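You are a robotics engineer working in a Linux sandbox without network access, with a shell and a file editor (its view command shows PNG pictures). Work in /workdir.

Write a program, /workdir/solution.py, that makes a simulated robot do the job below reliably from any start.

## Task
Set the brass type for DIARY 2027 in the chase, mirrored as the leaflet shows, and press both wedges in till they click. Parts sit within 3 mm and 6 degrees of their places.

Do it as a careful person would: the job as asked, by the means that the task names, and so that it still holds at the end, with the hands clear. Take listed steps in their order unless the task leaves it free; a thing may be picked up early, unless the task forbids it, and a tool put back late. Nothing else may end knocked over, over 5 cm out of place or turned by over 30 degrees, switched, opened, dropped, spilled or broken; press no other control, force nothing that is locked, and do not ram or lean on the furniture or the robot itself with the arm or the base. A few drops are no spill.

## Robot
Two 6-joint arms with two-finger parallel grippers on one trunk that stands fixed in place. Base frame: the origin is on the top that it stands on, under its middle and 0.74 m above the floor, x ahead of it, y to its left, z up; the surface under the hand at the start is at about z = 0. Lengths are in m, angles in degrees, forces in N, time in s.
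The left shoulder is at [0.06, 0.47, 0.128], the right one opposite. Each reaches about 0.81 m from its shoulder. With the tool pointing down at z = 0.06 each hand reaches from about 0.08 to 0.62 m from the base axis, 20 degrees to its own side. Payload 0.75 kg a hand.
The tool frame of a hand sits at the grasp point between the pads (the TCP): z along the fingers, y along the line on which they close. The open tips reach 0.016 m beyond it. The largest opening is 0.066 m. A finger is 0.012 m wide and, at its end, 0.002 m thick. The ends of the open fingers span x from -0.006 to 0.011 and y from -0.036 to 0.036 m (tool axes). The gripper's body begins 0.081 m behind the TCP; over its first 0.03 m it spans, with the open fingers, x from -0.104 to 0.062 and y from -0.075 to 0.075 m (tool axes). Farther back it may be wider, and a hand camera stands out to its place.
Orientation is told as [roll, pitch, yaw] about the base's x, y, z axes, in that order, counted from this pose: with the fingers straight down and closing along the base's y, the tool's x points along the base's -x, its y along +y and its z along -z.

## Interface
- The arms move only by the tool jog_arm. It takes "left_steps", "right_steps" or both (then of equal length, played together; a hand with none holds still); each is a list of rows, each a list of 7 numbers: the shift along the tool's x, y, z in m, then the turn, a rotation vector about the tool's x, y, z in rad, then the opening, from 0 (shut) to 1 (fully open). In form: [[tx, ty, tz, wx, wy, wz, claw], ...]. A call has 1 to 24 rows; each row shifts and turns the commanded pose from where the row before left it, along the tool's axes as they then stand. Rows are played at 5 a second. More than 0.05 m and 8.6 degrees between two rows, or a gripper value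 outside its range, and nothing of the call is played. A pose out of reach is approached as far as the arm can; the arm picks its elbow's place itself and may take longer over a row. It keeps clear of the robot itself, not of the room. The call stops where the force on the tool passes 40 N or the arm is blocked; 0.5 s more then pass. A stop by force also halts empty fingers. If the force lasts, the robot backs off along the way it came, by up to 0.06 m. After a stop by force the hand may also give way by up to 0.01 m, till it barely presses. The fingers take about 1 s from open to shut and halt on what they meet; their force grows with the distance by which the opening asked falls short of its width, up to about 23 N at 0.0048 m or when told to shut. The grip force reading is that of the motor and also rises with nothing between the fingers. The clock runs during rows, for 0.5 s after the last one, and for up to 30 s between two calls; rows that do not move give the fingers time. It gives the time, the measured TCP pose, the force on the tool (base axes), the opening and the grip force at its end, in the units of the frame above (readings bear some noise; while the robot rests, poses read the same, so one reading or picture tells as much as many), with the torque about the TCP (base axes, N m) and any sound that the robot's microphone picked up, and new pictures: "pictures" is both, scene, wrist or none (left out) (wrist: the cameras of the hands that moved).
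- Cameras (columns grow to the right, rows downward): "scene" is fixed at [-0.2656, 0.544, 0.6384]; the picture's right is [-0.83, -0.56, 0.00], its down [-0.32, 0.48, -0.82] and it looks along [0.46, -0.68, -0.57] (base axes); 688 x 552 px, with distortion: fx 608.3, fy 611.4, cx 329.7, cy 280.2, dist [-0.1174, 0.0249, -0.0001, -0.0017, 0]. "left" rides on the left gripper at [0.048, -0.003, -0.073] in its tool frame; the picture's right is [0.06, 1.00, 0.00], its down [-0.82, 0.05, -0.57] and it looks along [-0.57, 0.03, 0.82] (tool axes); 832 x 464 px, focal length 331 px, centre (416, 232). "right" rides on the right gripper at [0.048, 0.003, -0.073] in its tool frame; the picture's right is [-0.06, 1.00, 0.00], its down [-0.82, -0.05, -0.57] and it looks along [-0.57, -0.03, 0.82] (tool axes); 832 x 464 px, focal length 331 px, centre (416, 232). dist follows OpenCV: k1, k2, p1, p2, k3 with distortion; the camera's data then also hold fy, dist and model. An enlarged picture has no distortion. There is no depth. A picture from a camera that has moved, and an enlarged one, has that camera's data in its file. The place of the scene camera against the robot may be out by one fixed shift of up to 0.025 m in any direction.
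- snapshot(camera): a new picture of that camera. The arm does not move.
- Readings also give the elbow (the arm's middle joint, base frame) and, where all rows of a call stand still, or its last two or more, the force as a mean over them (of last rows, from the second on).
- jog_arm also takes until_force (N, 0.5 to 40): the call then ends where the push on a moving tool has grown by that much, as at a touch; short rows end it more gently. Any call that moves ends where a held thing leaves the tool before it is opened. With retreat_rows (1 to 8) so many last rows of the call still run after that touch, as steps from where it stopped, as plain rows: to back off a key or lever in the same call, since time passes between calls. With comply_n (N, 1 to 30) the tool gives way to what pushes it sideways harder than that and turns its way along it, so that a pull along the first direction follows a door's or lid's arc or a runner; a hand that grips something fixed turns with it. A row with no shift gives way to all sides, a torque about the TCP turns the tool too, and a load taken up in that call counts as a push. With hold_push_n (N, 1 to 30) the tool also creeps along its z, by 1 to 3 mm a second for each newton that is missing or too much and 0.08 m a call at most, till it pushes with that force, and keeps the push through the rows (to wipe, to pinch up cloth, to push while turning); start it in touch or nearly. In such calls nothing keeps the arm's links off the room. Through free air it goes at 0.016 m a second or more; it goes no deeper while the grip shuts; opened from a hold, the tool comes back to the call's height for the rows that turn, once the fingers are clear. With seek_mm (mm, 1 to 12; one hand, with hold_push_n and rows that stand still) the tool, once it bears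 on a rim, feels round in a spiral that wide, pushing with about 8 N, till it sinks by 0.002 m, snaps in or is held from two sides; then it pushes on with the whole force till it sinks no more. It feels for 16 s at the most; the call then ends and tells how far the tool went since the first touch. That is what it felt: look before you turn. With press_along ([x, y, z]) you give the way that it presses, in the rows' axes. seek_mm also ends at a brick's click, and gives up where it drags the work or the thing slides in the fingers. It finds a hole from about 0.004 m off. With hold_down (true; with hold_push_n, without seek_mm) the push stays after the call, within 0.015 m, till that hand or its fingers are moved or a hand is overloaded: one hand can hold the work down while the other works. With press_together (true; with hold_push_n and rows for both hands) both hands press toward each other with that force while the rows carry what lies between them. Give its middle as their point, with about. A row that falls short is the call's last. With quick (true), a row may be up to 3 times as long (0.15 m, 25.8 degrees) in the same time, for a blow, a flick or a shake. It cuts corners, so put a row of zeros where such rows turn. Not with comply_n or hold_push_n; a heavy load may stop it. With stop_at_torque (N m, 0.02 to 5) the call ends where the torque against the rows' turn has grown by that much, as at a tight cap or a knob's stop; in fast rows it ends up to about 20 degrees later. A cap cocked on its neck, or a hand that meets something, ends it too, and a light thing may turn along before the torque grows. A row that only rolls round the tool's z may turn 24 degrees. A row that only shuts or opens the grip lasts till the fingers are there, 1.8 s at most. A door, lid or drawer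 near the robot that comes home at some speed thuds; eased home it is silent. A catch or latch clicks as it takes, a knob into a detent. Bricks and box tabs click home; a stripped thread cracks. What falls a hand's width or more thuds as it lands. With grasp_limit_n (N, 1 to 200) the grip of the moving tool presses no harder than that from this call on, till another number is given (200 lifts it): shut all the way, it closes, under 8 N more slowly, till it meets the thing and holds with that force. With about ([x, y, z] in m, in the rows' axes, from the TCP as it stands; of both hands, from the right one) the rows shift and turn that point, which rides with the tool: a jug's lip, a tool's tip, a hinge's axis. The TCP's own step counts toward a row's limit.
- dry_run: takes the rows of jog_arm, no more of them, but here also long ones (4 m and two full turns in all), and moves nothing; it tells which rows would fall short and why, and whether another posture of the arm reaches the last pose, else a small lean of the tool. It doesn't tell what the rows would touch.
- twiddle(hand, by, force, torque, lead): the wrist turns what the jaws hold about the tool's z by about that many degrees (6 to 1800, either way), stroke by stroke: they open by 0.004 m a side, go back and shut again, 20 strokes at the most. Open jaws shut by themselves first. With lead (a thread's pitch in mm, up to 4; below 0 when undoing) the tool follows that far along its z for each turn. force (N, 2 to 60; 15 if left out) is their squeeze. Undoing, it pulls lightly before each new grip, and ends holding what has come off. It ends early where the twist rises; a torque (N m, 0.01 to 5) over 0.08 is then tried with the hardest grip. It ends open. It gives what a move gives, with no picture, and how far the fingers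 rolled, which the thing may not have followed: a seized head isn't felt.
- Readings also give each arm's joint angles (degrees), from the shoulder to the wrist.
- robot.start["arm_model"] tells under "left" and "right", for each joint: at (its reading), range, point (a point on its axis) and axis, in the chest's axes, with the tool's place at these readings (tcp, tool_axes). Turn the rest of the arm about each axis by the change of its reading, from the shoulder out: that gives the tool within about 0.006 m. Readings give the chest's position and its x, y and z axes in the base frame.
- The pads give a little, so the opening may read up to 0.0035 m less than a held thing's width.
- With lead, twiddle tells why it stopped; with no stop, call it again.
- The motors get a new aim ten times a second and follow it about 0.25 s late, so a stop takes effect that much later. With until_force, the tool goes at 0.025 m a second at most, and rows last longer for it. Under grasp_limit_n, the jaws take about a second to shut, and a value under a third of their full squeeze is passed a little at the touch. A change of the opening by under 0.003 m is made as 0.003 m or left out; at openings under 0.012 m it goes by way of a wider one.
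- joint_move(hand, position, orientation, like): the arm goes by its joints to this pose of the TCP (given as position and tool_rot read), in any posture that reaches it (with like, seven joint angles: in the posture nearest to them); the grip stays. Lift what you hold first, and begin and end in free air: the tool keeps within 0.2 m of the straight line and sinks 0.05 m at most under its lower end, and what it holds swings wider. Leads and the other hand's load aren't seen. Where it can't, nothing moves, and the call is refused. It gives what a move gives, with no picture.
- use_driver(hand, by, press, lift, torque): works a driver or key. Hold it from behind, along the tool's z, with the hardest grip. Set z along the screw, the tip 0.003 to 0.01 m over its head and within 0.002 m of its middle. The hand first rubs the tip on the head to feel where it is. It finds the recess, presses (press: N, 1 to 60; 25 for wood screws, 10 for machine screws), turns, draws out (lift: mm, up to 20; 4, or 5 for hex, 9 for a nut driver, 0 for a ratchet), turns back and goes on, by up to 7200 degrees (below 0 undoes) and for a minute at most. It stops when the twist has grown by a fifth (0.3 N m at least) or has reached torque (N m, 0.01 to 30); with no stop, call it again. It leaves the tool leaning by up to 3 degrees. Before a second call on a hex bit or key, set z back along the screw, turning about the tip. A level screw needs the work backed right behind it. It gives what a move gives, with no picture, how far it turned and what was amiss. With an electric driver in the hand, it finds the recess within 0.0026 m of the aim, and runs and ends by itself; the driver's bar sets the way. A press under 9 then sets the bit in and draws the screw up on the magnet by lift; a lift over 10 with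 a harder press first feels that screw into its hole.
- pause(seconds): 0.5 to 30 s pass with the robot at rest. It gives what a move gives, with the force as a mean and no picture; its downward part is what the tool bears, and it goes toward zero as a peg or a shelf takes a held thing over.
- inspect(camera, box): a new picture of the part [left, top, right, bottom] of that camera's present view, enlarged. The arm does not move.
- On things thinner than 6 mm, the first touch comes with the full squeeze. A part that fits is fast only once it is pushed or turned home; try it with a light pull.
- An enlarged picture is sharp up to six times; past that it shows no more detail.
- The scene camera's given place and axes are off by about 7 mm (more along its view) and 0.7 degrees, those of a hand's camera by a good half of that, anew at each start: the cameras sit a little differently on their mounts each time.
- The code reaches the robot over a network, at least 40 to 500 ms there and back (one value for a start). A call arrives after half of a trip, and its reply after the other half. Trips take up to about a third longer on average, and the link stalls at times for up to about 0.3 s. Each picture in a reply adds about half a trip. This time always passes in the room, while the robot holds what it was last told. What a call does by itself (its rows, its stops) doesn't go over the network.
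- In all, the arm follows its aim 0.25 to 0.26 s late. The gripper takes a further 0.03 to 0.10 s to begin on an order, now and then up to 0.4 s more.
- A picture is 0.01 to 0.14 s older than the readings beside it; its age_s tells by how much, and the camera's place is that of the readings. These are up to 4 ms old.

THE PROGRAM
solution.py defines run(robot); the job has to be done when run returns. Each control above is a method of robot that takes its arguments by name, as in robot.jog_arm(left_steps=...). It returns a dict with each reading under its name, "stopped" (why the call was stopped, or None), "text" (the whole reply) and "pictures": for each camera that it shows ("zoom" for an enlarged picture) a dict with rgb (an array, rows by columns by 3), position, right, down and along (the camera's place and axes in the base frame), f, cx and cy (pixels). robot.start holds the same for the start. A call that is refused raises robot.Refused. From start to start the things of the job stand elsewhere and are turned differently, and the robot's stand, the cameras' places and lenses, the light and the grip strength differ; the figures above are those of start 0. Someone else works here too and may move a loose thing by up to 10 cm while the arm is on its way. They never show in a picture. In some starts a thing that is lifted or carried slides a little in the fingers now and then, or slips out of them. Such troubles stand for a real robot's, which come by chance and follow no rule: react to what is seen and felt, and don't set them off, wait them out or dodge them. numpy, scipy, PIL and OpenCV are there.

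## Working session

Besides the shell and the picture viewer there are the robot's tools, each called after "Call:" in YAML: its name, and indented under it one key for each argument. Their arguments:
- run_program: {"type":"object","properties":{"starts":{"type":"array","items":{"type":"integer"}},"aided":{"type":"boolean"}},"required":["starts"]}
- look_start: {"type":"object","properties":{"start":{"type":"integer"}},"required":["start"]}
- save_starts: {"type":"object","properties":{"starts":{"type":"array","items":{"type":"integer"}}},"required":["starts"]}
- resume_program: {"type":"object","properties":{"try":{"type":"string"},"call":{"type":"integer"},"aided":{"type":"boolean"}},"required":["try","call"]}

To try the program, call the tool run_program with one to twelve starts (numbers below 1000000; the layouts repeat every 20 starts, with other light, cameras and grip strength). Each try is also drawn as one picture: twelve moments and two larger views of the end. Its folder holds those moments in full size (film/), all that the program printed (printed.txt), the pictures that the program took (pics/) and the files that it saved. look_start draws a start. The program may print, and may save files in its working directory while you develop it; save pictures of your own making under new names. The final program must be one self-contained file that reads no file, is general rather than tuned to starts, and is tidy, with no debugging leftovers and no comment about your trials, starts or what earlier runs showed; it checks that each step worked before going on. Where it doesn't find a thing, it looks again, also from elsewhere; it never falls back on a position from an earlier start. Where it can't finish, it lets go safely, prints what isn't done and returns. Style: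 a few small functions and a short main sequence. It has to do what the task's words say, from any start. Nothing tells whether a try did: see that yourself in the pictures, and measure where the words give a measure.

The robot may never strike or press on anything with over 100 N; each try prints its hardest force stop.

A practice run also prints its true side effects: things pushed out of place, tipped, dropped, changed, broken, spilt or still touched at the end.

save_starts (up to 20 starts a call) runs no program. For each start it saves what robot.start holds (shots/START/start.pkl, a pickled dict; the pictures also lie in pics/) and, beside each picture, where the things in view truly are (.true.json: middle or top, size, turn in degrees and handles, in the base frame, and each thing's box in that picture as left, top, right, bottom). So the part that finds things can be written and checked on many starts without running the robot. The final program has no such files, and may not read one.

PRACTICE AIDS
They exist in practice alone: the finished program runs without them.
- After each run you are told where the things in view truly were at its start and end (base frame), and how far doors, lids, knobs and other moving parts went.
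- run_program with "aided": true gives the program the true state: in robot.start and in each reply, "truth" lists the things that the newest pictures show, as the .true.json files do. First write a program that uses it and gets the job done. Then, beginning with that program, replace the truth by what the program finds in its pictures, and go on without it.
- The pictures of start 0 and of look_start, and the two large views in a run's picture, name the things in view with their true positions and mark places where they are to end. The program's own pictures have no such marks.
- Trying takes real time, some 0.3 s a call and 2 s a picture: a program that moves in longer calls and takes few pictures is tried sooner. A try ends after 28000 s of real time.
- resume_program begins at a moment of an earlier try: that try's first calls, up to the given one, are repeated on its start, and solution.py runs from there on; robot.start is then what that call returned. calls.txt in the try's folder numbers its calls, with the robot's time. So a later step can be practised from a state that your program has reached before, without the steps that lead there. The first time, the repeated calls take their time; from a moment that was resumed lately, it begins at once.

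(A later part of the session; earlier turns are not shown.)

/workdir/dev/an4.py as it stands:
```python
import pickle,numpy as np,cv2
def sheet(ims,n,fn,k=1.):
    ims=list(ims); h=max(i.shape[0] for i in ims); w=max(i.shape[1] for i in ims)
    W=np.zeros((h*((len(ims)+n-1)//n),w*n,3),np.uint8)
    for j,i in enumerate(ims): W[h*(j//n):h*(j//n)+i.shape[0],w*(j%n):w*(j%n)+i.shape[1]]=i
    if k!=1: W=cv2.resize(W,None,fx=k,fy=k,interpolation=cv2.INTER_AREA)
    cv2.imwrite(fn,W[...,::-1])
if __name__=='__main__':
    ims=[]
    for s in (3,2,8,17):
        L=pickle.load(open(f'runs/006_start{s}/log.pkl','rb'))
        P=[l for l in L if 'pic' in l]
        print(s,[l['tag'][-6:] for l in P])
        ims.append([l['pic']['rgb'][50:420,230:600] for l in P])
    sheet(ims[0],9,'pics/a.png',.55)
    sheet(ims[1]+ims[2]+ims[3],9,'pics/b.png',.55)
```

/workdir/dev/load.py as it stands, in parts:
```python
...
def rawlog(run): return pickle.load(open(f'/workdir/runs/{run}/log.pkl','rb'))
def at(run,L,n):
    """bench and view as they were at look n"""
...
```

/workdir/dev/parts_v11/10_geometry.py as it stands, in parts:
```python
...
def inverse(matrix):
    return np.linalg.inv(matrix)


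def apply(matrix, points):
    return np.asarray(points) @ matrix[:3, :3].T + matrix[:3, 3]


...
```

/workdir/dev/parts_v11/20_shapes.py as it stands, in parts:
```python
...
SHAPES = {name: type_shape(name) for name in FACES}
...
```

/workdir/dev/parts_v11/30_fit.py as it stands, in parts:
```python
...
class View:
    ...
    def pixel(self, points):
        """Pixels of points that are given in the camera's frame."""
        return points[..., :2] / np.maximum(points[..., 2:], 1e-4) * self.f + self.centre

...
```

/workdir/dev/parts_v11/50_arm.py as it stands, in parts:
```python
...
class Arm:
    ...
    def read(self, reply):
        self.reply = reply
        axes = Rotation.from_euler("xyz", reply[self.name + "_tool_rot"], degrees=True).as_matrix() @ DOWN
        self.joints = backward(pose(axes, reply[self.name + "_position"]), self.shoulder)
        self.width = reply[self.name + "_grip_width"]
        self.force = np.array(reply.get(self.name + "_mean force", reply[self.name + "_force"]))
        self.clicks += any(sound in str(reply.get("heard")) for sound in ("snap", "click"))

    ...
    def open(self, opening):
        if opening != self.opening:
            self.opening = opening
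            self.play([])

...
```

Call:
run_program:
  starts: [120,121,123,124,125,126,128,129,131,132,134,135]

```text
start 120: the program ran to its end; ended at 1035 s after 523 calls; force stops 0; side effects: none; picture: runs/032_start120/film.png
truly, at the start (base frame, m): type chase middle [0.165, 0.041, 0.01], turned 154.0 degrees; type letter d middle [0.142, 0.193, 0.012], turned 141.0 degrees; type letter i middle [0.241, 0.145, 0.012], turned -159.0 degrees; type letter a middle [0.406, 0.082, 0.012], turned 103.0 degrees; type letter r middle [0.32, 0.261, 0.02], turned -29.0 degrees; type letter y middle [0.293, 0.15, 0.012], turned 55.0 degrees; type figure two middle [0.151, -0.158, 0.012], turned -175.0 degrees; type figure nought middle [0.288, 0.029, 0.012], turned 162.0 degrees; type figure two middle [0.15, -0.094, 0.012], turned -176.0 degrees; type figure seven middle [0.094, -0.215, 0.012], turned -7.0 degrees; blank quad middle [0.35, -0.024, 0.01], turned -87.0 degrees; locking wedge middle [0.343, 0.109, 0.007], turned -22.0 degrees; locking wedge middle [0.43, -0.147, 0.007], turned 10.0 degrees; figure galley middle [0.325, -0.18, 0.007], turned -90.0 degrees; type figure six middle [0.287, -0.116, 0.02], turned -90.0 degrees; leaflet middle [0.579, 0.023, 0.133], turned -84.0 degrees
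truly, at the end (base frame, m): type chase middle [0.165, 0.041, 0.01], turned 154.0 degrees; type letter d middle [0.115, 0.04, 0.022], turned 154.0 degrees; type letter i middle [0.129, 0.033, 0.022], turned -26.0 degrees; type letter a middle [0.144, 0.026, 0.022], turned 154.0 degrees; type letter r middle [0.163, 0.017, 0.022], turned 154.0 degrees; type letter y middle [0.181, 0.008, 0.022], turned 154.0 degrees; type figure two middle [0.134, 0.082, 0.022], turned 154.0 degrees; type figure nought middle [0.15, 0.074, 0.022], turned -26.0 degrees; type figure two middle [0.166, 0.067, 0.022], turned 153.0 degrees; type figure seven middle [0.182, 0.059, 0.022], turned 153.0 degrees; blank quad middle [0.2, 0.049, 0.02], turned 153.0 degrees; locking wedge middle [0.197, 0.0, 0.023], turned -26.0 degrees; locking wedge middle [0.217, 0.041, 0.023], turned -27.0 degrees; type letter p middle [0.292, 0.403, 0.02], turned -80.0 degrees; letter galley middle [0.339, 0.327, 0.007], turned -83.0 degrees; type letter e middle [0.37, 0.303, 0.02], turned -82.0 degrees
placed 12 clicks [2, 0]

start 121: the program ran to its end; ended at 959 s after 544 calls; force stops 0; side effects: none; picture: runs/032_start121/film.png
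truly, at the start (base frame, m): type chase middle [0.219, -0.014, 0.01], turned -85.0 degrees; type letter d middle [0.109, 0.178, 0.012], turned -61.0 degrees; type letter i middle [0.156, 0.106, 0.012], turned -54.0 degrees; type letter a middle [0.175, 0.156, 0.012], turned 79.0 degrees; type letter r middle [0.321, 0.003, 0.012], turned 32.0 degrees; type letter y middle [0.318, 0.167, 0.02], turned -74.0 degrees; type figure two middle [0.166, -0.269, 0.012], turned -62.0 degrees; type figure nought middle [0.313, -0.13, 0.02], turned -72.0 degrees; type figure seven middle [0.345, -0.057, 0.012], turned 159.0 degrees; blank quad middle [0.34, -0.421, 0.01], turned -105.0 degrees; locking wedge middle [0.223, 0.165, 0.007], turned -19.0 degrees; locking wedge middle [0.367, 0.028, 0.007], turned -83.0 degrees; type figure six middle [0.264, -0.172, 0.02], turned -88.0 degrees; type letter e middle [0.386, 0.194, 0.02], turned -98.0 degrees; figure galley middle [0.304, -0.235, 0.007], turned -88.0 degrees; letter galley middle [0.363, 0.225, 0.007], turned -100.0 degrees
truly, at the end (base frame, m): type chase middle [0.219, -0.015, 0.01], turned -85.0 degrees; type letter d middle [0.246, -0.056, 0.022], turned -85.0 degrees; type letter i middle [0.245, -0.04, 0.022], turned -85.0 degrees; type letter a middle [0.244, -0.024, 0.022], turned -85.0 degrees; type letter r middle [0.241, -0.003, 0.022], turned -85.0 degrees; type letter y middle [0.239, 0.017, 0.022], turned -85.0 degrees; type figure two middle [0.201, -0.062, 0.022], turned -85.0 degrees; type figure nought middle [0.199, -0.045, 0.022], turned -85.0 degrees; type figure two middle [0.197, -0.027, 0.022], turned -85.0 degrees; type figure seven middle [0.196, -0.01, 0.022], turned -85.0 degrees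; blank quad middle [0.194, 0.011, 0.02], turned 95.0 degrees; locking wedge middle [0.238, 0.035, 0.023], turned 97.0 degrees; locking wedge middle [0.192, 0.03, 0.023], turned -85.0 degrees; type letter p middle [0.339, 0.311, 0.02], turned -97.0 degrees; figure galley middle [0.304, -0.235, 0.007], turned -88.0 degrees; letter galley middle [0.363, 0.225, 0.007], turned -100.0 degrees
placed 12 clicks [1, 1]

start 123: the program ran to its end; ended at 1177 s after 600 calls; force stops 0; side effects: none; picture: runs/032_start123/film.png
truly, at the start (base frame, m): type chase middle [0.236, 0.064, 0.01], turned -75.0 degrees; type letter d middle [0.409, 0.027, 0.012], turned 176.0 degrees; type letter i middle [0.097, 0.08, 0.012], turned -121.0 degrees; type letter a middle [0.297, 0.226, 0.02], turned -172.0 degrees; type letter r middle [0.073, 0.346, 0.012], turned -179.0 degrees; type letter y middle [0.371, 0.238, 0.02], turned -2.0 degrees; type figure two middle [0.449, -0.051, 0.012], turned 98.0 degrees; type figure nought middle [0.192, -0.073, 0.012], turned 58.0 degrees; type figure two middle [0.348, -0.361, 0.012], turned -32.0 degrees; type figure seven middle [0.332, -0.282, 0.02], turned -104.0 degrees; blank quad middle [0.446, -0.137, 0.01], turned -84.0 degrees; locking wedge middle [0.452, 0.302, 0.007], turned 10.0 degrees; locking wedge middle [0.367, 0.119, 0.007], turned -57.0 degrees; type figure six middle [0.287, -0.116, 0.02], turned -90.0 degrees; figure galley middle [0.325, -0.18, 0.007], turned -90.0 degrees; type letter e middle [0.35, 0.274, 0.02], turned -90.0 degrees
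truly, at the end (base frame, m): type chase middle [0.236, 0.063, 0.01], turned -75.0 degrees; type letter d middle [0.27, 0.027, 0.022], turned -75.0 degrees; type letter i middle [0.266, 0.042, 0.022], turned 105.0 degrees; type letter a middle [0.261, 0.057, 0.022], turned -75.0 degrees; type letter r middle [0.256, 0.078, 0.022], turned -75.0 degrees; type letter y middle [0.25, 0.098, 0.022], turned -74.0 degrees; type figure two middle [0.216, 0.046, 0.022], turned -75.0 degrees; type figure nought middle [0.221, 0.03, 0.022], turned 105.0 degrees; type figure two middle [0.225, 0.013, 0.022], turned -75.0 degrees; type figure seven middle [0.212, 0.063, 0.022], turned -75.0 degrees; blank quad middle [0.206, 0.083, 0.02], turned -75.0 degrees; locking wedge middle [0.201, 0.103, 0.023], turned -75.0 degrees; locking wedge middle [0.246, 0.115, 0.023], turned -75.0 degrees; type letter p middle [0.287, 0.384, 0.02], turned -89.0 degrees; letter galley middle [0.323, 0.302, 0.007], turned -91.0 degrees; type letter e middle [0.35, 0.274, 0.02], turned -90.0 degrees
Trouble: the A does not lie as it did
Trouble: the left arm did not get there: out of reach
placed 12 clicks [2, 0]

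start 124: the program ran to its end; ended at 988 s after 472 calls; force stops 0; side effects: none; picture: runs/032_start124/film.png
truly, at the start (base frame, m): type chase middle [0.158, 0.027, 0.01], turned 164.0 degrees; type letter d middle [0.224, 0.138, 0.012], turned 85.0 degrees; type letter i middle [0.185, 0.172, 0.012], turned 160.0 degrees; type letter a middle [0.139, 0.231, 0.012], turned -120.0 degrees; type letter r middle [0.24, 0.245, 0.02], turned 153.0 degrees; type letter y middle [0.284, 0.145, 0.012], turned -84.0 degrees; type figure two middle [0.137, -0.111, 0.012], turned 161.0 degrees; type figure nought middle [0.291, -0.155, 0.02], turned 113.0 degrees; type figure two middle [0.35, 0.144, 0.012], turned -84.0 degrees; type figure seven middle [0.289, -0.001, 0.012], turned -173.0 degrees; blank quad middle [0.387, 0.029, 0.01], turned 72.0 degrees; locking wedge middle [0.286, 0.071, 0.007], turned -107.0 degrees; locking wedge middle [0.402, -0.137, 0.007], turned 71.0 degrees; type figure six middle [0.237, -0.116, 0.02], turned -90.0 degrees; figure galley middle [0.275, -0.18, 0.007], turned -90.0 degrees; leaflet middle [0.547, 0.129, 0.133], turned -92.0 degrees
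truly, at the end (base frame, m): type chase middle [0.158, 0.027, 0.01], turned 164.0 degrees; type letter d middle [0.109, 0.018, 0.022], turned 164.0 degrees; type letter i middle [0.124, 0.013, 0.022], turned 164.0 degrees; type letter a middle [0.14, 0.009, 0.022], turned 164.0 degrees; type letter r middle [0.16, 0.003, 0.022], turned 164.0 degrees; type letter y middle [0.179, -0.003, 0.022], turned 164.0 degrees; type figure two middle [0.12, 0.062, 0.022], turned 164.0 degrees; type figure nought middle [0.137, 0.057, 0.022], turned 164.0 degrees; type figure two middle [0.154, 0.052, 0.022], turned 164.0 degrees; type figure seven middle [0.171, 0.048, 0.022], turned 164.0 degrees; blank quad middle [0.19, 0.041, 0.02], turned 164.0 degrees; locking wedge middle [0.21, 0.036, 0.023], turned 163.0 degrees; locking wedge middle [0.197, -0.008, 0.023], turned -16.0 degrees; type letter p middle [0.237, 0.412, 0.02], turned -74.0 degrees; letter galley middle [0.293, 0.342, 0.007], turned -77.0 degrees; type letter e middle [0.326, 0.322, 0.02], turned -76.0 degrees
placed 12 clicks [0, 2]

start 125: the program ran to its end; ended at 995 s after 531 calls; force stops 0; side effects: none; picture: runs/032_start125/film.png
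truly, at the start (base frame, m): type chase middle [0.31, 0.015, 0.01], turned -90.0 degrees; type letter i middle [0.328, 0.402, 0.02], turned 38.0 degrees; type letter a middle [0.383, 0.131, 0.012], turned 104.0 degrees; type letter r middle [0.488, -0.019, 0.012], turned 25.0 degrees; type letter y middle [0.406, 0.007, 0.012], turned 86.0 degrees; type figure two middle [0.16, -0.064, 0.012], turned -81.0 degrees; type figure nought middle [0.498, -0.264, 0.012], turned -25.0 degrees; type figure two middle [0.436, -0.055, 0.012], turned 15.0 degrees; type figure seven middle [0.169, -0.127, 0.012], turned 152.0 degrees; blank quad middle [0.416, -0.189, 0.018], turned -76.0 degrees; locking wedge middle [0.468, 0.05, 0.007], turned 45.0 degrees; locking wedge middle [0.49, -0.161, 0.007], turned -110.0 degrees; type figure six middle [0.337, -0.166, 0.02], turned -90.0 degrees; figure galley middle [0.375, -0.23, 0.007], turned -90.0 degrees; type letter e middle [0.342, 0.275, 0.02], turned -93.0 degrees; letter galley middle [0.316, 0.304, 0.007], turned -95.0 degrees
truly, at the end (base frame, m): type chase middle [0.31, 0.015, 0.01], turned -90.0 degrees; type letter d middle [0.333, -0.029, 0.022], turned -90.0 degrees; type letter i middle [0.333, -0.013, 0.022], turned 90.0 degrees; type letter a middle [0.333, 0.003, 0.022], turned -90.0 degrees; type letter r middle [0.333, 0.024, 0.022], turned -90.0 degrees; type letter y middle [0.333, 0.044, 0.022], turned -90.0 degrees; type figure two middle [0.287, -0.031, 0.022], turned -90.0 degrees; type figure nought middle [0.287, -0.013, 0.022], turned 90.0 degrees; type figure two middle [0.287, 0.004, 0.022], turned -90.0 degrees; type figure seven middle [0.287, 0.022, 0.022], turned -90.0 degrees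; blank quad middle [0.287, 0.043, 0.02], turned -90.0 degrees; locking wedge middle [0.287, 0.062, 0.023], turned -90.0 degrees; locking wedge middle [0.333, 0.062, 0.023], turned 90.0 degrees; type letter p middle [0.284, 0.388, 0.02], turned -92.0 degrees; letter galley middle [0.316, 0.304, 0.007], turned -95.0 degrees; type letter e middle [0.342, 0.275, 0.02], turned -93.0 degrees
placed 12 clicks [2, 0]

start 126: the program ran to its end; ended at 1073 s after 531 calls; force stops 0; side effects: none; picture: runs/032_start126/film.png
truly, at the start (base frame, m): type chase middle [0.352, 0.042, 0.01], turned -173.0 degrees; type letter i middle [0.281, 0.329, 0.006], turned 109.0 degrees; type letter a middle [0.5, 0.163, 0.012], turned 161.0 degrees; type letter r middle [0.431, 0.472, 0.012], turned 104.0 degrees; type letter y middle [0.268, 0.44, 0.012], turned -88.0 degrees; type figure two middle [0.21, -0.188, 0.012], turned 64.0 degrees; type figure nought middle [0.489, -0.124, 0.012], turned 120.0 degrees; type figure two middle [0.18, -0.093, 0.012], turned -142.0 degrees; type figure seven middle [0.209, -0.043, 0.012], turned -47.0 degrees; blank quad middle [0.442, -0.315, 0.018], turned 35.0 degrees; locking wedge middle [0.358, -0.085, 0.007], turned -49.0 degrees; locking wedge middle [0.208, 0.086, 0.007], turned 1.0 degrees; type letter e middle [0.403, 0.233, 0.02], turned -89.0 degrees; type figure six middle [0.368, -0.199, 0.02], turned -84.0 degrees; letter galley middle [0.375, 0.26, 0.007], turned -90.0 degrees; type letter p middle [0.337, 0.341, 0.02], turned -87.0 degrees
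truly, at the end (base frame, m): type chase middle [0.352, 0.042, 0.01], turned -173.0 degrees; type letter d middle [0.311, 0.014, 0.022], turned -173.0 degrees; type letter i middle [0.327, 0.016, 0.022], turned -173.0 degrees; type letter a middle [0.343, 0.018, 0.022], turned -173.0 degrees; type letter r middle [0.364, 0.02, 0.022], turned -173.0 degrees; type letter y middle [0.384, 0.023, 0.022], turned -173.0 degrees; type figure two middle [0.304, 0.059, 0.022], turned -174.0 degrees; type figure nought middle [0.321, 0.062, 0.022], turned 6.0 degrees; type figure two middle [0.339, 0.063, 0.022], turned -174.0 degrees; type figure seven middle [0.356, 0.066, 0.022], turned -174.0 degrees; blank quad middle [0.377, 0.068, 0.02], turned -173.0 degrees; locking wedge middle [0.396, 0.07, 0.023], turned -174.0 degrees; locking wedge middle [0.402, 0.025, 0.023], turned -173.0 degrees; type letter p middle [0.337, 0.341, 0.02], turned -87.0 degrees; letter galley middle [0.375, 0.26, 0.007], turned -90.0 degrees; figure galley middle [0.412, -0.259, 0.007], turned -84.0 degrees
placed 12 clicks [2, 0]

start 128: the program ran to its end; ended at 1175 s after 573 calls; force stops 0; side effects: none; picture: runs/032_start128/film.png
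truly, at the start (base frame, m): type chase middle [0.168, 0.085, 0.01], turned 26.0 degrees; type letter d middle [0.44, 0.006, 0.012], turned -128.0 degrees; type letter i middle [0.427, 0.204, 0.006], turned 13.0 degrees; type letter a middle [0.351, 0.225, 0.02], turned -9.0 degrees; type letter r middle [0.338, 0.488, 0.012], turned 67.0 degrees; type letter y middle [0.565, 0.289, 0.012], turned 120.0 degrees; type figure two middle [0.463, -0.046, 0.012], turned -15.0 degrees; type figure nought middle [0.228, -0.184, 0.02], turned -98.0 degrees; type figure two middle [0.308, 0.0, 0.012], turned -63.0 degrees; type figure seven middle [0.425, -0.213, 0.012], turned 138.0 degrees; blank quad middle [0.275, -0.218, 0.018], turned -54.0 degrees; locking wedge middle [0.156, 0.224, 0.007], turned -40.0 degrees; locking wedge middle [0.305, 0.145, 0.007], turned -145.0 degrees; type figure six middle [0.226, -0.139, 0.02], turned -74.0 degrees; figure galley middle [0.281, -0.19, 0.007], turned -74.0 degrees; leaflet middle [0.606, -0.019, 0.133], turned -95.0 degrees
truly, at the end (base frame, m): type chase middle [0.168, 0.085, 0.01], turned 26.0 degrees; type letter d middle [0.198, 0.125, 0.022], turned 26.0 degrees; type letter i middle [0.183, 0.118, 0.022], turned -154.0 degrees; type letter a middle [0.169, 0.111, 0.022], turned 26.0 degrees; type letter r middle [0.15, 0.102, 0.022], turned 26.0 degrees; type letter y middle [0.131, 0.093, 0.022], turned 26.0 degrees; type figure two middle [0.187, 0.069, 0.022], turned 26.0 degrees; type figure nought middle [0.203, 0.077, 0.022], turned 26.0 degrees; type figure two middle [0.219, 0.084, 0.022], turned 26.0 degrees; type figure seven middle [0.172, 0.062, 0.022], turned 26.0 degrees; blank quad middle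 [0.153, 0.052, 0.02], turned 26.0 degrees; locking wedge middle [0.135, 0.044, 0.023], turned 25.0 degrees; locking wedge middle [0.115, 0.085, 0.023], turned 25.0 degrees; type letter p middle [0.287, 0.391, 0.02], turned -87.0 degrees; letter galley middle [0.325, 0.31, 0.007], turned -90.0 degrees; type letter e middle [0.353, 0.283, 0.02], turned -89.0 degrees
Trouble: the left arm did not get there: stopped in row 6 (left hand): the held thing left the tool; the commanded pose is now the measured one
Trouble: the I does not sit in its place
placed 12 clicks [1, 1]

start 129: the program ran to its end; ended at 993 s after 511 calls; force stops 0; side effects: none; picture: runs/032_start129/film.png
truly, at the start (base frame, m): type chase middle [0.26, -0.035, 0.01], turned -90.0 degrees; type letter d middle [0.275, 0.13, 0.02], turned 93.0 degrees; type letter i middle [0.199, -0.14, 0.012], turned 62.0 degrees; type letter a middle [0.207, 0.263, 0.012], turned -179.0 degrees; type letter r middle [0.137, 0.01, 0.012], turned 164.0 degrees; type letter y middle [0.346, 0.239, 0.02], turned -50.0 degrees; type figure two middle [0.143, -0.346, 0.012], turned 63.0 degrees; type figure nought middle [0.384, -0.088, 0.012], turned -14.0 degrees; type figure two middle [0.436, -0.07, 0.012], turned 50.0 degrees; type figure seven middle [0.361, 0.002, 0.012], turned -40.0 degrees; blank quad middle [0.457, -0.37, 0.01], turned 114.0 degrees; locking wedge middle [0.439, 0.13, 0.007], turned 3.0 degrees; locking wedge middle [0.434, -0.199, 0.007], turned 155.0 degrees; type letter e middle [0.353, 0.183, 0.02], turned -89.0 degrees; letter galley middle [0.325, 0.21, 0.007], turned -90.0 degrees; type figure six middle [0.287, -0.216, 0.02], turned -90.0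 degrees
truly, at the end (base frame, m): type chase middle [0.26, -0.035, 0.01], turned -90.0 degrees; type letter d middle [0.283, -0.079, 0.022], turned -90.0 degrees; type letter i middle [0.283, -0.063, 0.022], turned 90.0 degrees; type letter a middle [0.283, -0.047, 0.022], turned -90.0 degrees; type letter r middle [0.283, -0.026, 0.022], turned -90.0 degrees; type letter y middle [0.283, -0.006, 0.022], turned -90.0 degrees; type figure two middle [0.237, -0.046, 0.022], turned -90.0 degrees; type figure nought middle [0.237, -0.063, 0.022], turned -90.0 degrees; type figure two middle [0.237, -0.081, 0.022], turned -90.0 degrees; type figure seven middle [0.237, -0.028, 0.022], turned -90.0 degrees; blank quad middle [0.237, -0.008, 0.02], turned -90.0 degrees; locking wedge middle [0.283, 0.012, 0.023], turned 90.0 degrees; locking wedge middle [0.237, 0.012, 0.023], turned -90.0 degrees; type letter p middle [0.287, 0.291, 0.02], turned -87.0 degrees; figure galley middle [0.325, -0.28, 0.007], turned -90.0 degrees; type figure six middle [0.287, -0.216, 0.02], turned -90.0 degrees
placed 12 clicks [2, 0]

start 131: the program ran to its end; ended at 1003 s after 488 calls; force stops 0; side effects: none; picture: runs/032_start131/film.png
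truly, at the start (base frame, m): type chase middle [0.187, 0.049, 0.01], turned -128.0 degrees; type letter d middle [0.491, 0.27, 0.012], turned -6.0 degrees; type letter i middle [0.479, 0.099, 0.012], turned 2.0 degrees; type letter a middle [0.246, 0.24, 0.012], turned -136.0 degrees; type letter r middle [0.471, 0.192, 0.012], turned -150.0 degrees; type letter y middle [0.32, 0.188, 0.012], turned -179.0 degrees; type figure two middle [0.325, 0.072, 0.012], turned 145.0 degrees; type figure nought middle [0.374, 0.046, 0.012], turned -128.0 degrees; type figure two middle [0.42, -0.029, 0.02], turned -153.0 degrees; type figure seven middle [0.145, -0.184, 0.012], turned -85.0 degrees; blank quad middle [0.254, -0.146, 0.01], turned 88.0 degrees; locking wedge middle [0.496, -0.156, 0.007], turned -120.0 degrees; type figure six middle [0.337, -0.066, 0.02], turned -90.0 degrees; figure galley middle [0.375, -0.13, 0.007], turned -90.0 degrees; type letter e middle [0.403, 0.333, 0.02], turned -89.0 degrees; letter galley middle [0.375, 0.36, 0.007], turned -90.0 degrees
truly, at the end (base frame, m): type chase middle [0.187, 0.049, 0.01], turned -128.0 degrees; type letter d middle [0.178, 0.0, 0.022], turned -128.0 degrees; type letter i middle [0.188, 0.012, 0.022], turned -128.0 degrees; type letter a middle [0.198, 0.025, 0.022], turned -128.0 degrees; type letter r middle [0.211, 0.042, 0.022], turned -128.0 degrees; type letter y middle [0.223, 0.058, 0.022], turned -128.0 degrees; type figure two middle [0.14, 0.027, 0.022], turned -128.0 degrees; type figure nought middle [0.151, 0.041, 0.022], turned -128.0 degrees; type figure two middle [0.162, 0.055, 0.022], turned -128.0 degrees; type figure seven middle [0.173, 0.069, 0.022], turned -128.0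 degrees; blank quad middle [0.186, 0.085, 0.02], turned -128.0 degrees; locking wedge middle [0.198, 0.1, 0.023], turned 52.0 degrees; locking wedge middle [0.234, 0.072, 0.023], turned 52.0 degrees; type letter p middle [0.337, 0.441, 0.02], turned -87.0 degrees; letter galley middle [0.375, 0.36, 0.007], turned -90.0 degrees; type letter e middle [0.403, 0.333, 0.02], turned -89.0 degrees
placed 12 clicks [2, 0]

start 132: the program ran to its end; ended at 1069 s after 539 calls; force stops 0; side effects: none; picture: runs/032_start132/film.png
truly, at the start (base frame, m): type chase middle [0.369, -0.009, 0.01], turned 9.0 degrees; type letter d middle [0.223, 0.273, 0.012], turned -168.0 degrees; type letter i middle [0.347, 0.083, 0.012], turned 28.0 degrees; type letter a middle [0.187, 0.149, 0.012], turned -26.0 degrees; type letter r middle [0.431, 0.105, 0.012], turned -77.0 degrees; type letter y middle [0.5, 0.392, 0.012], turned -117.0 degrees; type figure two middle [0.465, -0.118, 0.012], turned 125.0 degrees; type figure nought middle [0.153, -0.052, 0.012], turned 76.0 degrees; type figure two middle [0.488, -0.279, 0.012], turned 111.0 degrees; type figure seven middle [0.205, 0.009, 0.012], turned -3.0 degrees; blank quad middle [0.344, -0.421, 0.01], turned -35.0 degrees; locking wedge middle [0.25, -0.024, 0.007], turned -5.0 degrees; locking wedge middle [0.492, 0.144, 0.007], turned 170.0 degrees; type figure six middle [0.338, -0.162, 0.02], turned -82.0 degrees; type letter e middle [0.403, 0.233, 0.02], turned -89.0 degrees; letter galley middle [0.375, 0.26, 0.007], turned -90.0 degrees
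truly, at the end (base frame, m): type chase middle [0.369, -0.009, 0.01], turned 9.0 degrees; type letter d middle [0.408, 0.021, 0.022], turned 9.0 degrees; type letter i middle [0.393, 0.018, 0.022], turned -171.0 degrees; type letter a middle [0.377, 0.016, 0.022], turned 9.0 degrees; type letter r middle [0.356, 0.012, 0.022], turned 9.0 degrees; type letter y middle [0.336, 0.009, 0.022], turned 9.0 degrees; type figure two middle [0.383, -0.03, 0.022], turned 9.0 degrees; type figure nought middle [0.4, -0.027, 0.022], turned -171.0 degrees; type figure two middle [0.417, -0.024, 0.022], turned 9.0 degrees; type figure seven middle [0.365, -0.033, 0.022], turned 9.0 degrees; blank quad middle [0.345, -0.036, 0.02], turned 9.0 degrees; locking wedge middle [0.318, 0.006, 0.023], turned -171.0 degrees; locking wedge middle [0.325, -0.039, 0.023], turned -170.0 degrees; type letter p middle [0.337, 0.341, 0.02], turned -87.0 degrees; letter galley middle [0.375, 0.26, 0.007], turned -90.0 degrees; type letter e middle [0.403, 0.233, 0.02], turned -89.0 degrees
Trouble: the D does not lie as it did
placed 12 clicks [1, 1]

start 134: the program ran to its end; ended at 1016 s after 514 calls; force stops 0; side effects: none; picture: runs/032_start134/film.png
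truly, at the start (base frame, m): type chase middle [0.294, -0.081, 0.01], turned 62.0 degrees; type letter d middle [0.187, 0.019, 0.012], turned -51.0 degrees; type letter i middle [0.394, 0.191, 0.02], turned -21.0 degrees; type letter a middle [0.323, 0.326, 0.012], turned -177.0 degrees; type letter r middle [0.307, 0.138, 0.02], turned -135.0 degrees; type letter y middle [0.505, -0.075, 0.012], turned 159.0 degrees; type figure two middle [0.18, -0.231, 0.012], turned 101.0 degrees; type figure nought middle [0.409, -0.126, 0.012], turned 132.0 degrees; type figure two middle [0.559, -0.295, 0.012], turned -60.0 degrees; type figure seven middle [0.352, -0.402, 0.02], turned -30.0 degrees; blank quad middle [0.239, -0.438, 0.01], turned 11.0 degrees; locking wedge middle [0.463, 0.164, 0.007], turned -130.0 degrees; locking wedge middle [0.166, -0.091, 0.007], turned -64.0 degrees; type letter e middle [0.37, 0.135, 0.02], turned -93.0 degrees; letter galley middle [0.344, 0.164, 0.007], turned -94.0 degrees; type figure six middle [0.337, -0.266, 0.02], turned -90.0 degrees
truly, at the end (base frame, m): type chase middle [0.294, -0.08, 0.01], turned 62.0 degrees; type letter d middle [0.294, -0.03, 0.022], turned 62.0 degrees; type letter i middle [0.287, -0.044, 0.022], turned 62.0 degrees; type letter a middle [0.279, -0.058, 0.022], turned 62.0 degrees; type letter r middle [0.269, -0.077, 0.022], turned 62.0 degrees; type letter y middle [0.26, -0.095, 0.022], turned 62.0 degrees; type figure two middle [0.336, -0.05, 0.022], turned 62.0 degrees; type figure nought middle [0.328, -0.066, 0.022], turned -118.0 degrees; type figure two middle [0.319, -0.081, 0.022], turned 62.0 degrees; type figure seven middle [0.311, -0.097, 0.022], turned 62.0 degrees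; blank quad middle [0.301, -0.115, 0.02], turned 62.0 degrees; locking wedge middle [0.292, -0.133, 0.023], turned 62.0 degrees; locking wedge middle [0.251, -0.111, 0.023], turned 62.0 degrees; figure galley middle [0.375, -0.33, 0.007], turned -90.0 degrees; type figure six middle [0.337, -0.266, 0.02], turned -90.0 degrees; type letter p middle [0.313, 0.248, 0.02], turned -92.0 degrees
Trouble: the A does not lie as it did
placed 12 clicks [0, 2]

start 135: the program ran to its end; ended at 1098 s after 536 calls; force stops 0; side effects: none; picture: runs/032_start135/film.png
truly, at the start (base frame, m): type chase middle [0.172, -0.026, 0.01], turned -49.0 degrees; type letter d middle [0.316, 0.198, 0.02], turned -44.0 degrees; type letter i middle [0.361, 0.324, 0.02], turned 122.0 degrees; type letter a middle [0.387, -0.054, 0.012], turned 148.0 degrees; type letter r middle [0.208, 0.09, 0.012], turned -91.0 degrees; type letter y middle [0.303, 0.046, 0.012], turned -18.0 degrees; type figure two middle [0.138, -0.221, 0.012], turned 30.0 degrees; type figure nought middle [0.379, -0.371, 0.02], turned -89.0 degrees; type figure two middle [0.386, -0.119, 0.012], turned 110.0 degrees; type figure seven middle [0.294, -0.046, 0.012], turned -92.0 degrees; blank quad middle [0.335, -0.36, 0.018], turned -17.0 degrees; locking wedge middle [0.431, -0.158, 0.007], turned 83.0 degrees; locking wedge middle [0.513, -0.323, 0.007], turned 160.0 degrees; figure galley middle [0.325, -0.28, 0.007], turned -90.0 degrees; type figure six middle [0.287, -0.216, 0.02], turned -90.0 degrees; type letter e middle [0.391, 0.206, 0.02], turned -84.0 degrees
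truly, at the end (base frame, m): type chase middle [0.172, -0.026, 0.01], turned -49.0 degrees; type letter d middle [0.218, -0.044, 0.022], turned -49.0 degrees; type letter i middle [0.208, -0.032, 0.022], turned 131.0 degrees; type letter a middle [0.197, -0.019, 0.022], turned -49.0 degrees; type letter r middle [0.183, -0.004, 0.022], turned -49.0 degrees; type letter y middle [0.17, 0.012, 0.022], turned -49.0 degrees; type figure two middle [0.185, -0.075, 0.022], turned -49.0 degrees; type figure nought middle [0.173, -0.062, 0.022], turned 131.0 degrees; type figure two middle [0.162, -0.049, 0.022], turned -49.0 degrees; type figure seven middle [0.15, -0.036, 0.022], turned -49.0 degrees; blank quad middle [0.136, -0.02, 0.02], turned -49.0 degrees; locking wedge middle [0.158, 0.025, 0.023], turned -49.0 degrees; locking wedge middle [0.123, -0.005, 0.023], turned -48.0 degrees; type letter p middle [0.316, 0.308, 0.02], turned -83.0 degrees; figure galley middle [0.325, -0.28, 0.007], turned -90.0 degrees; type figure six middle [0.287, -0.216, 0.02], turned -90.0 degrees
Trouble: the A does not lie as it did
placed 12 clicks [0, 2]
```

```bash
cd /workdir && cat > dev/t64.py <<'EOF'
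exec(open('/workdir/dev/load.py').read())
import re
ims=[]
for name in 'I0':
    got=[]
    for r in sorted(glob.glob('/workdir/runs/03[12]*')):
        run=r.split('/')[-1]; L=rawlog(run)
        for line in open(r+'/notes.txt'):
            m=re.match(r'   examine %s (\d+) '%name,line)
            if m:
                n=int(m[1]); b,a,v=at(run,L,n); T=[T for k,T in L[n+1]['loose'] if k==name]
                if not T: continue
                T=T[0]; e=apply(inverse(T),v.camera[:3,3]); p=v.pixel(apply(inverse(v.camera),T[:3,3])); s=int(v.f/norm(e)*.026)
                crop=cv2.resize(cv2.getRectSubPix(v.rgb,(2*s,2*s),tuple(p.tolist())),(230,230))
                got.append((-np.hypot(*e[:2])/norm(e),np.clip(255*(crop/255.)**.6,0,255).astype(np.uint8)))
    ims+=[g[1] for g in sorted(got,key=lambda g:g[0])[:12]]
sheet(ims,6,'pics/a.png',1.0)
for name in 'I0':
    P=np.concatenate(SHAPES[name].rings); print(name,'largest asymmetry of the outline, mm',norm(P[:,None]+P,axis=2).min(1).max().round(2))
EOF
python dev/t64.py; cat dev/lint.py
```

```text
I largest asymmetry of the outline, mm 0.1
0 largest asymmetry of the outline, mm 1.0
import ast,builtins,collections,re
src=open('/workdir/solution.py').read(); t=ast.parse(src)
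names=collections.Counter(n.id for n in ast.walk(t) if isinstance(n,ast.Name) and isinstance(n.ctx,ast.Load))
attrs=collections.Counter(n.attr for n in ast.walk(t) if isinstance(n,ast.Attribute) and isinstance(n.ctx,ast.Load))
defined=set(dir(builtins))
for n in ast.walk(t):
    if isinstance(n,(ast.FunctionDef,ast.ClassDef)):
        defined.add(n.name)
        if not names[n.name] and not attrs[n.name] and n.name not in('run','__init__'): print('unused def',n.name)
    if isinstance(n,ast.Name) and isinstance(n.ctx,ast.Store):
        defined.add(n.id)
        if not names[n.id] and n.id!='_': print('unused name',n.id,n.lineno)
    if isinstance(n,ast.arg): defined.add(n.arg)
    if isinstance(n,ast.ExceptHandler) and n.name: defined.add(n.name)
    if isinstance(n,ast.alias):
        a=(n.asname or n.name); defined.add(a)
        if not names[a]: print('unused import',a)
    if isinstance(n,ast.Attribute) and isinstance(n.ctx,ast.Store) and not attrs[n.attr]: print('unused attr',n.attr,n.lineno)
print('undefined',[n for n in names if n not in defined])
for f in ast.walk(t):
    if isinstance(f,ast.FunctionDef):
        loads={n.id for n in ast.walk(f) if isinstance(n,ast.Name) and isinstance(n.ctx,ast.Load)}
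        for n in ast.walk(f):
            k=n.id if isinstance(n,ast.Name) and isinstance(n.ctx,ast.Store) else n.arg if isinstance(n,ast.arg) else None
            if k and k not in loads and k not in('_','self'): print('unused local',f.name,k)
        if f.end_lineno-f.lineno>27: print('long',f.name,f.end_lineno-f.lineno+1)
print([i+1 for i,l in enumerate(src.splitlines()) if len(l)>120])
```

View /workdir/pics/a.png

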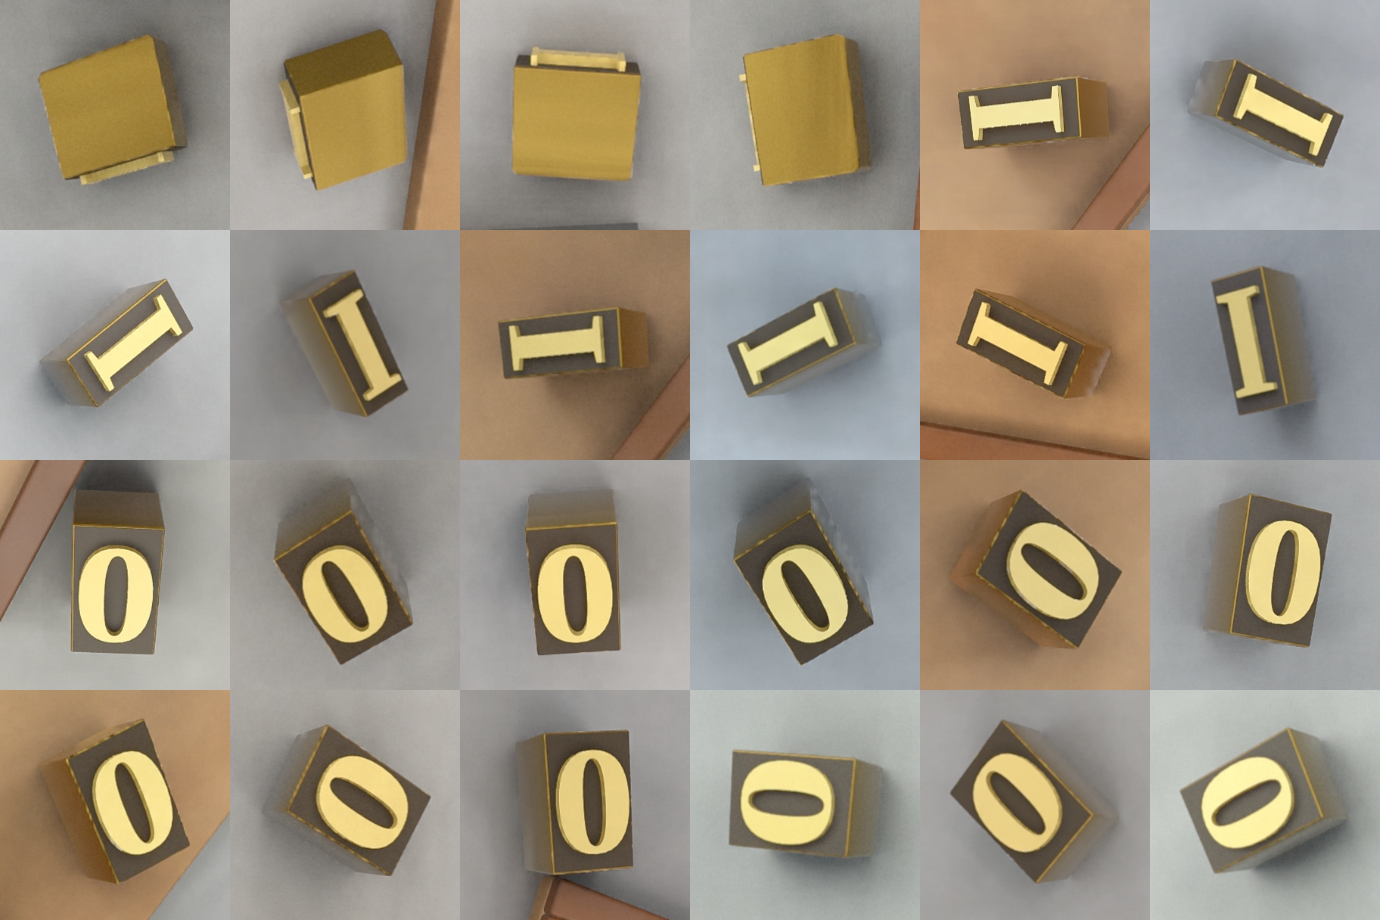

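```bash
cd /workdir && python dev/build.py && python dev/lint.py; grep -n 'open(\|note(\|pickle\|print(\|#' solution.py | grep -v 'arm.open\|def open\|# ------' | cut -c1-150; cp solution.py dev/final_v1.py; ls runs/032_start120 runs/032_start120/film; cat parts/15_faces.py | cut -c1-130 | head -8
```

```text
2027 lines
undefined []
[]
81:# Outlines of the mirrored faces in tenths of a millimetre; a slash begins a counter.
220:SHAPES["brass"] = SimpleNamespace(half=np.full(3, 13 * MM))  # a type whose face has not been read
2003:            print("Trouble:", trouble)
2025:        print("Not done:", ", ".join(step[0] for step in todo))
runs/032_start120:
calls.txt
film
film.png
log.pkl
notes.txt
pics
printed.txt
solution.py

runs/032_start120/film:
00_0s.png
01_39s.png
02_83s.png
03_115s.png
04_172s.png
05_250s.png
06_346s.png
07_480s.png
08_660s.png
09_772s.png
10_908s.png
11_1035s.png


# ---------------------------------------------------------------- the type faces

# Outlines of the mirrored faces in tenths of a millimetre; a slash begins a counter.
FACES = {
    "D": "91,93 1,93 -23,91 -48,84 -60,77 -71,68 -81,54 -87,35 -91,16 -91,-11 -88,-30 -84,-47 -77,-60 -65,-74 "
         "-50,-84 -24,-92 -1,-93 91,-93 90,-83 68,-79 67,-73 68,79 91,83 / 25,79 24,-77 5,-78 -13,-77 -27,-70 "
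```

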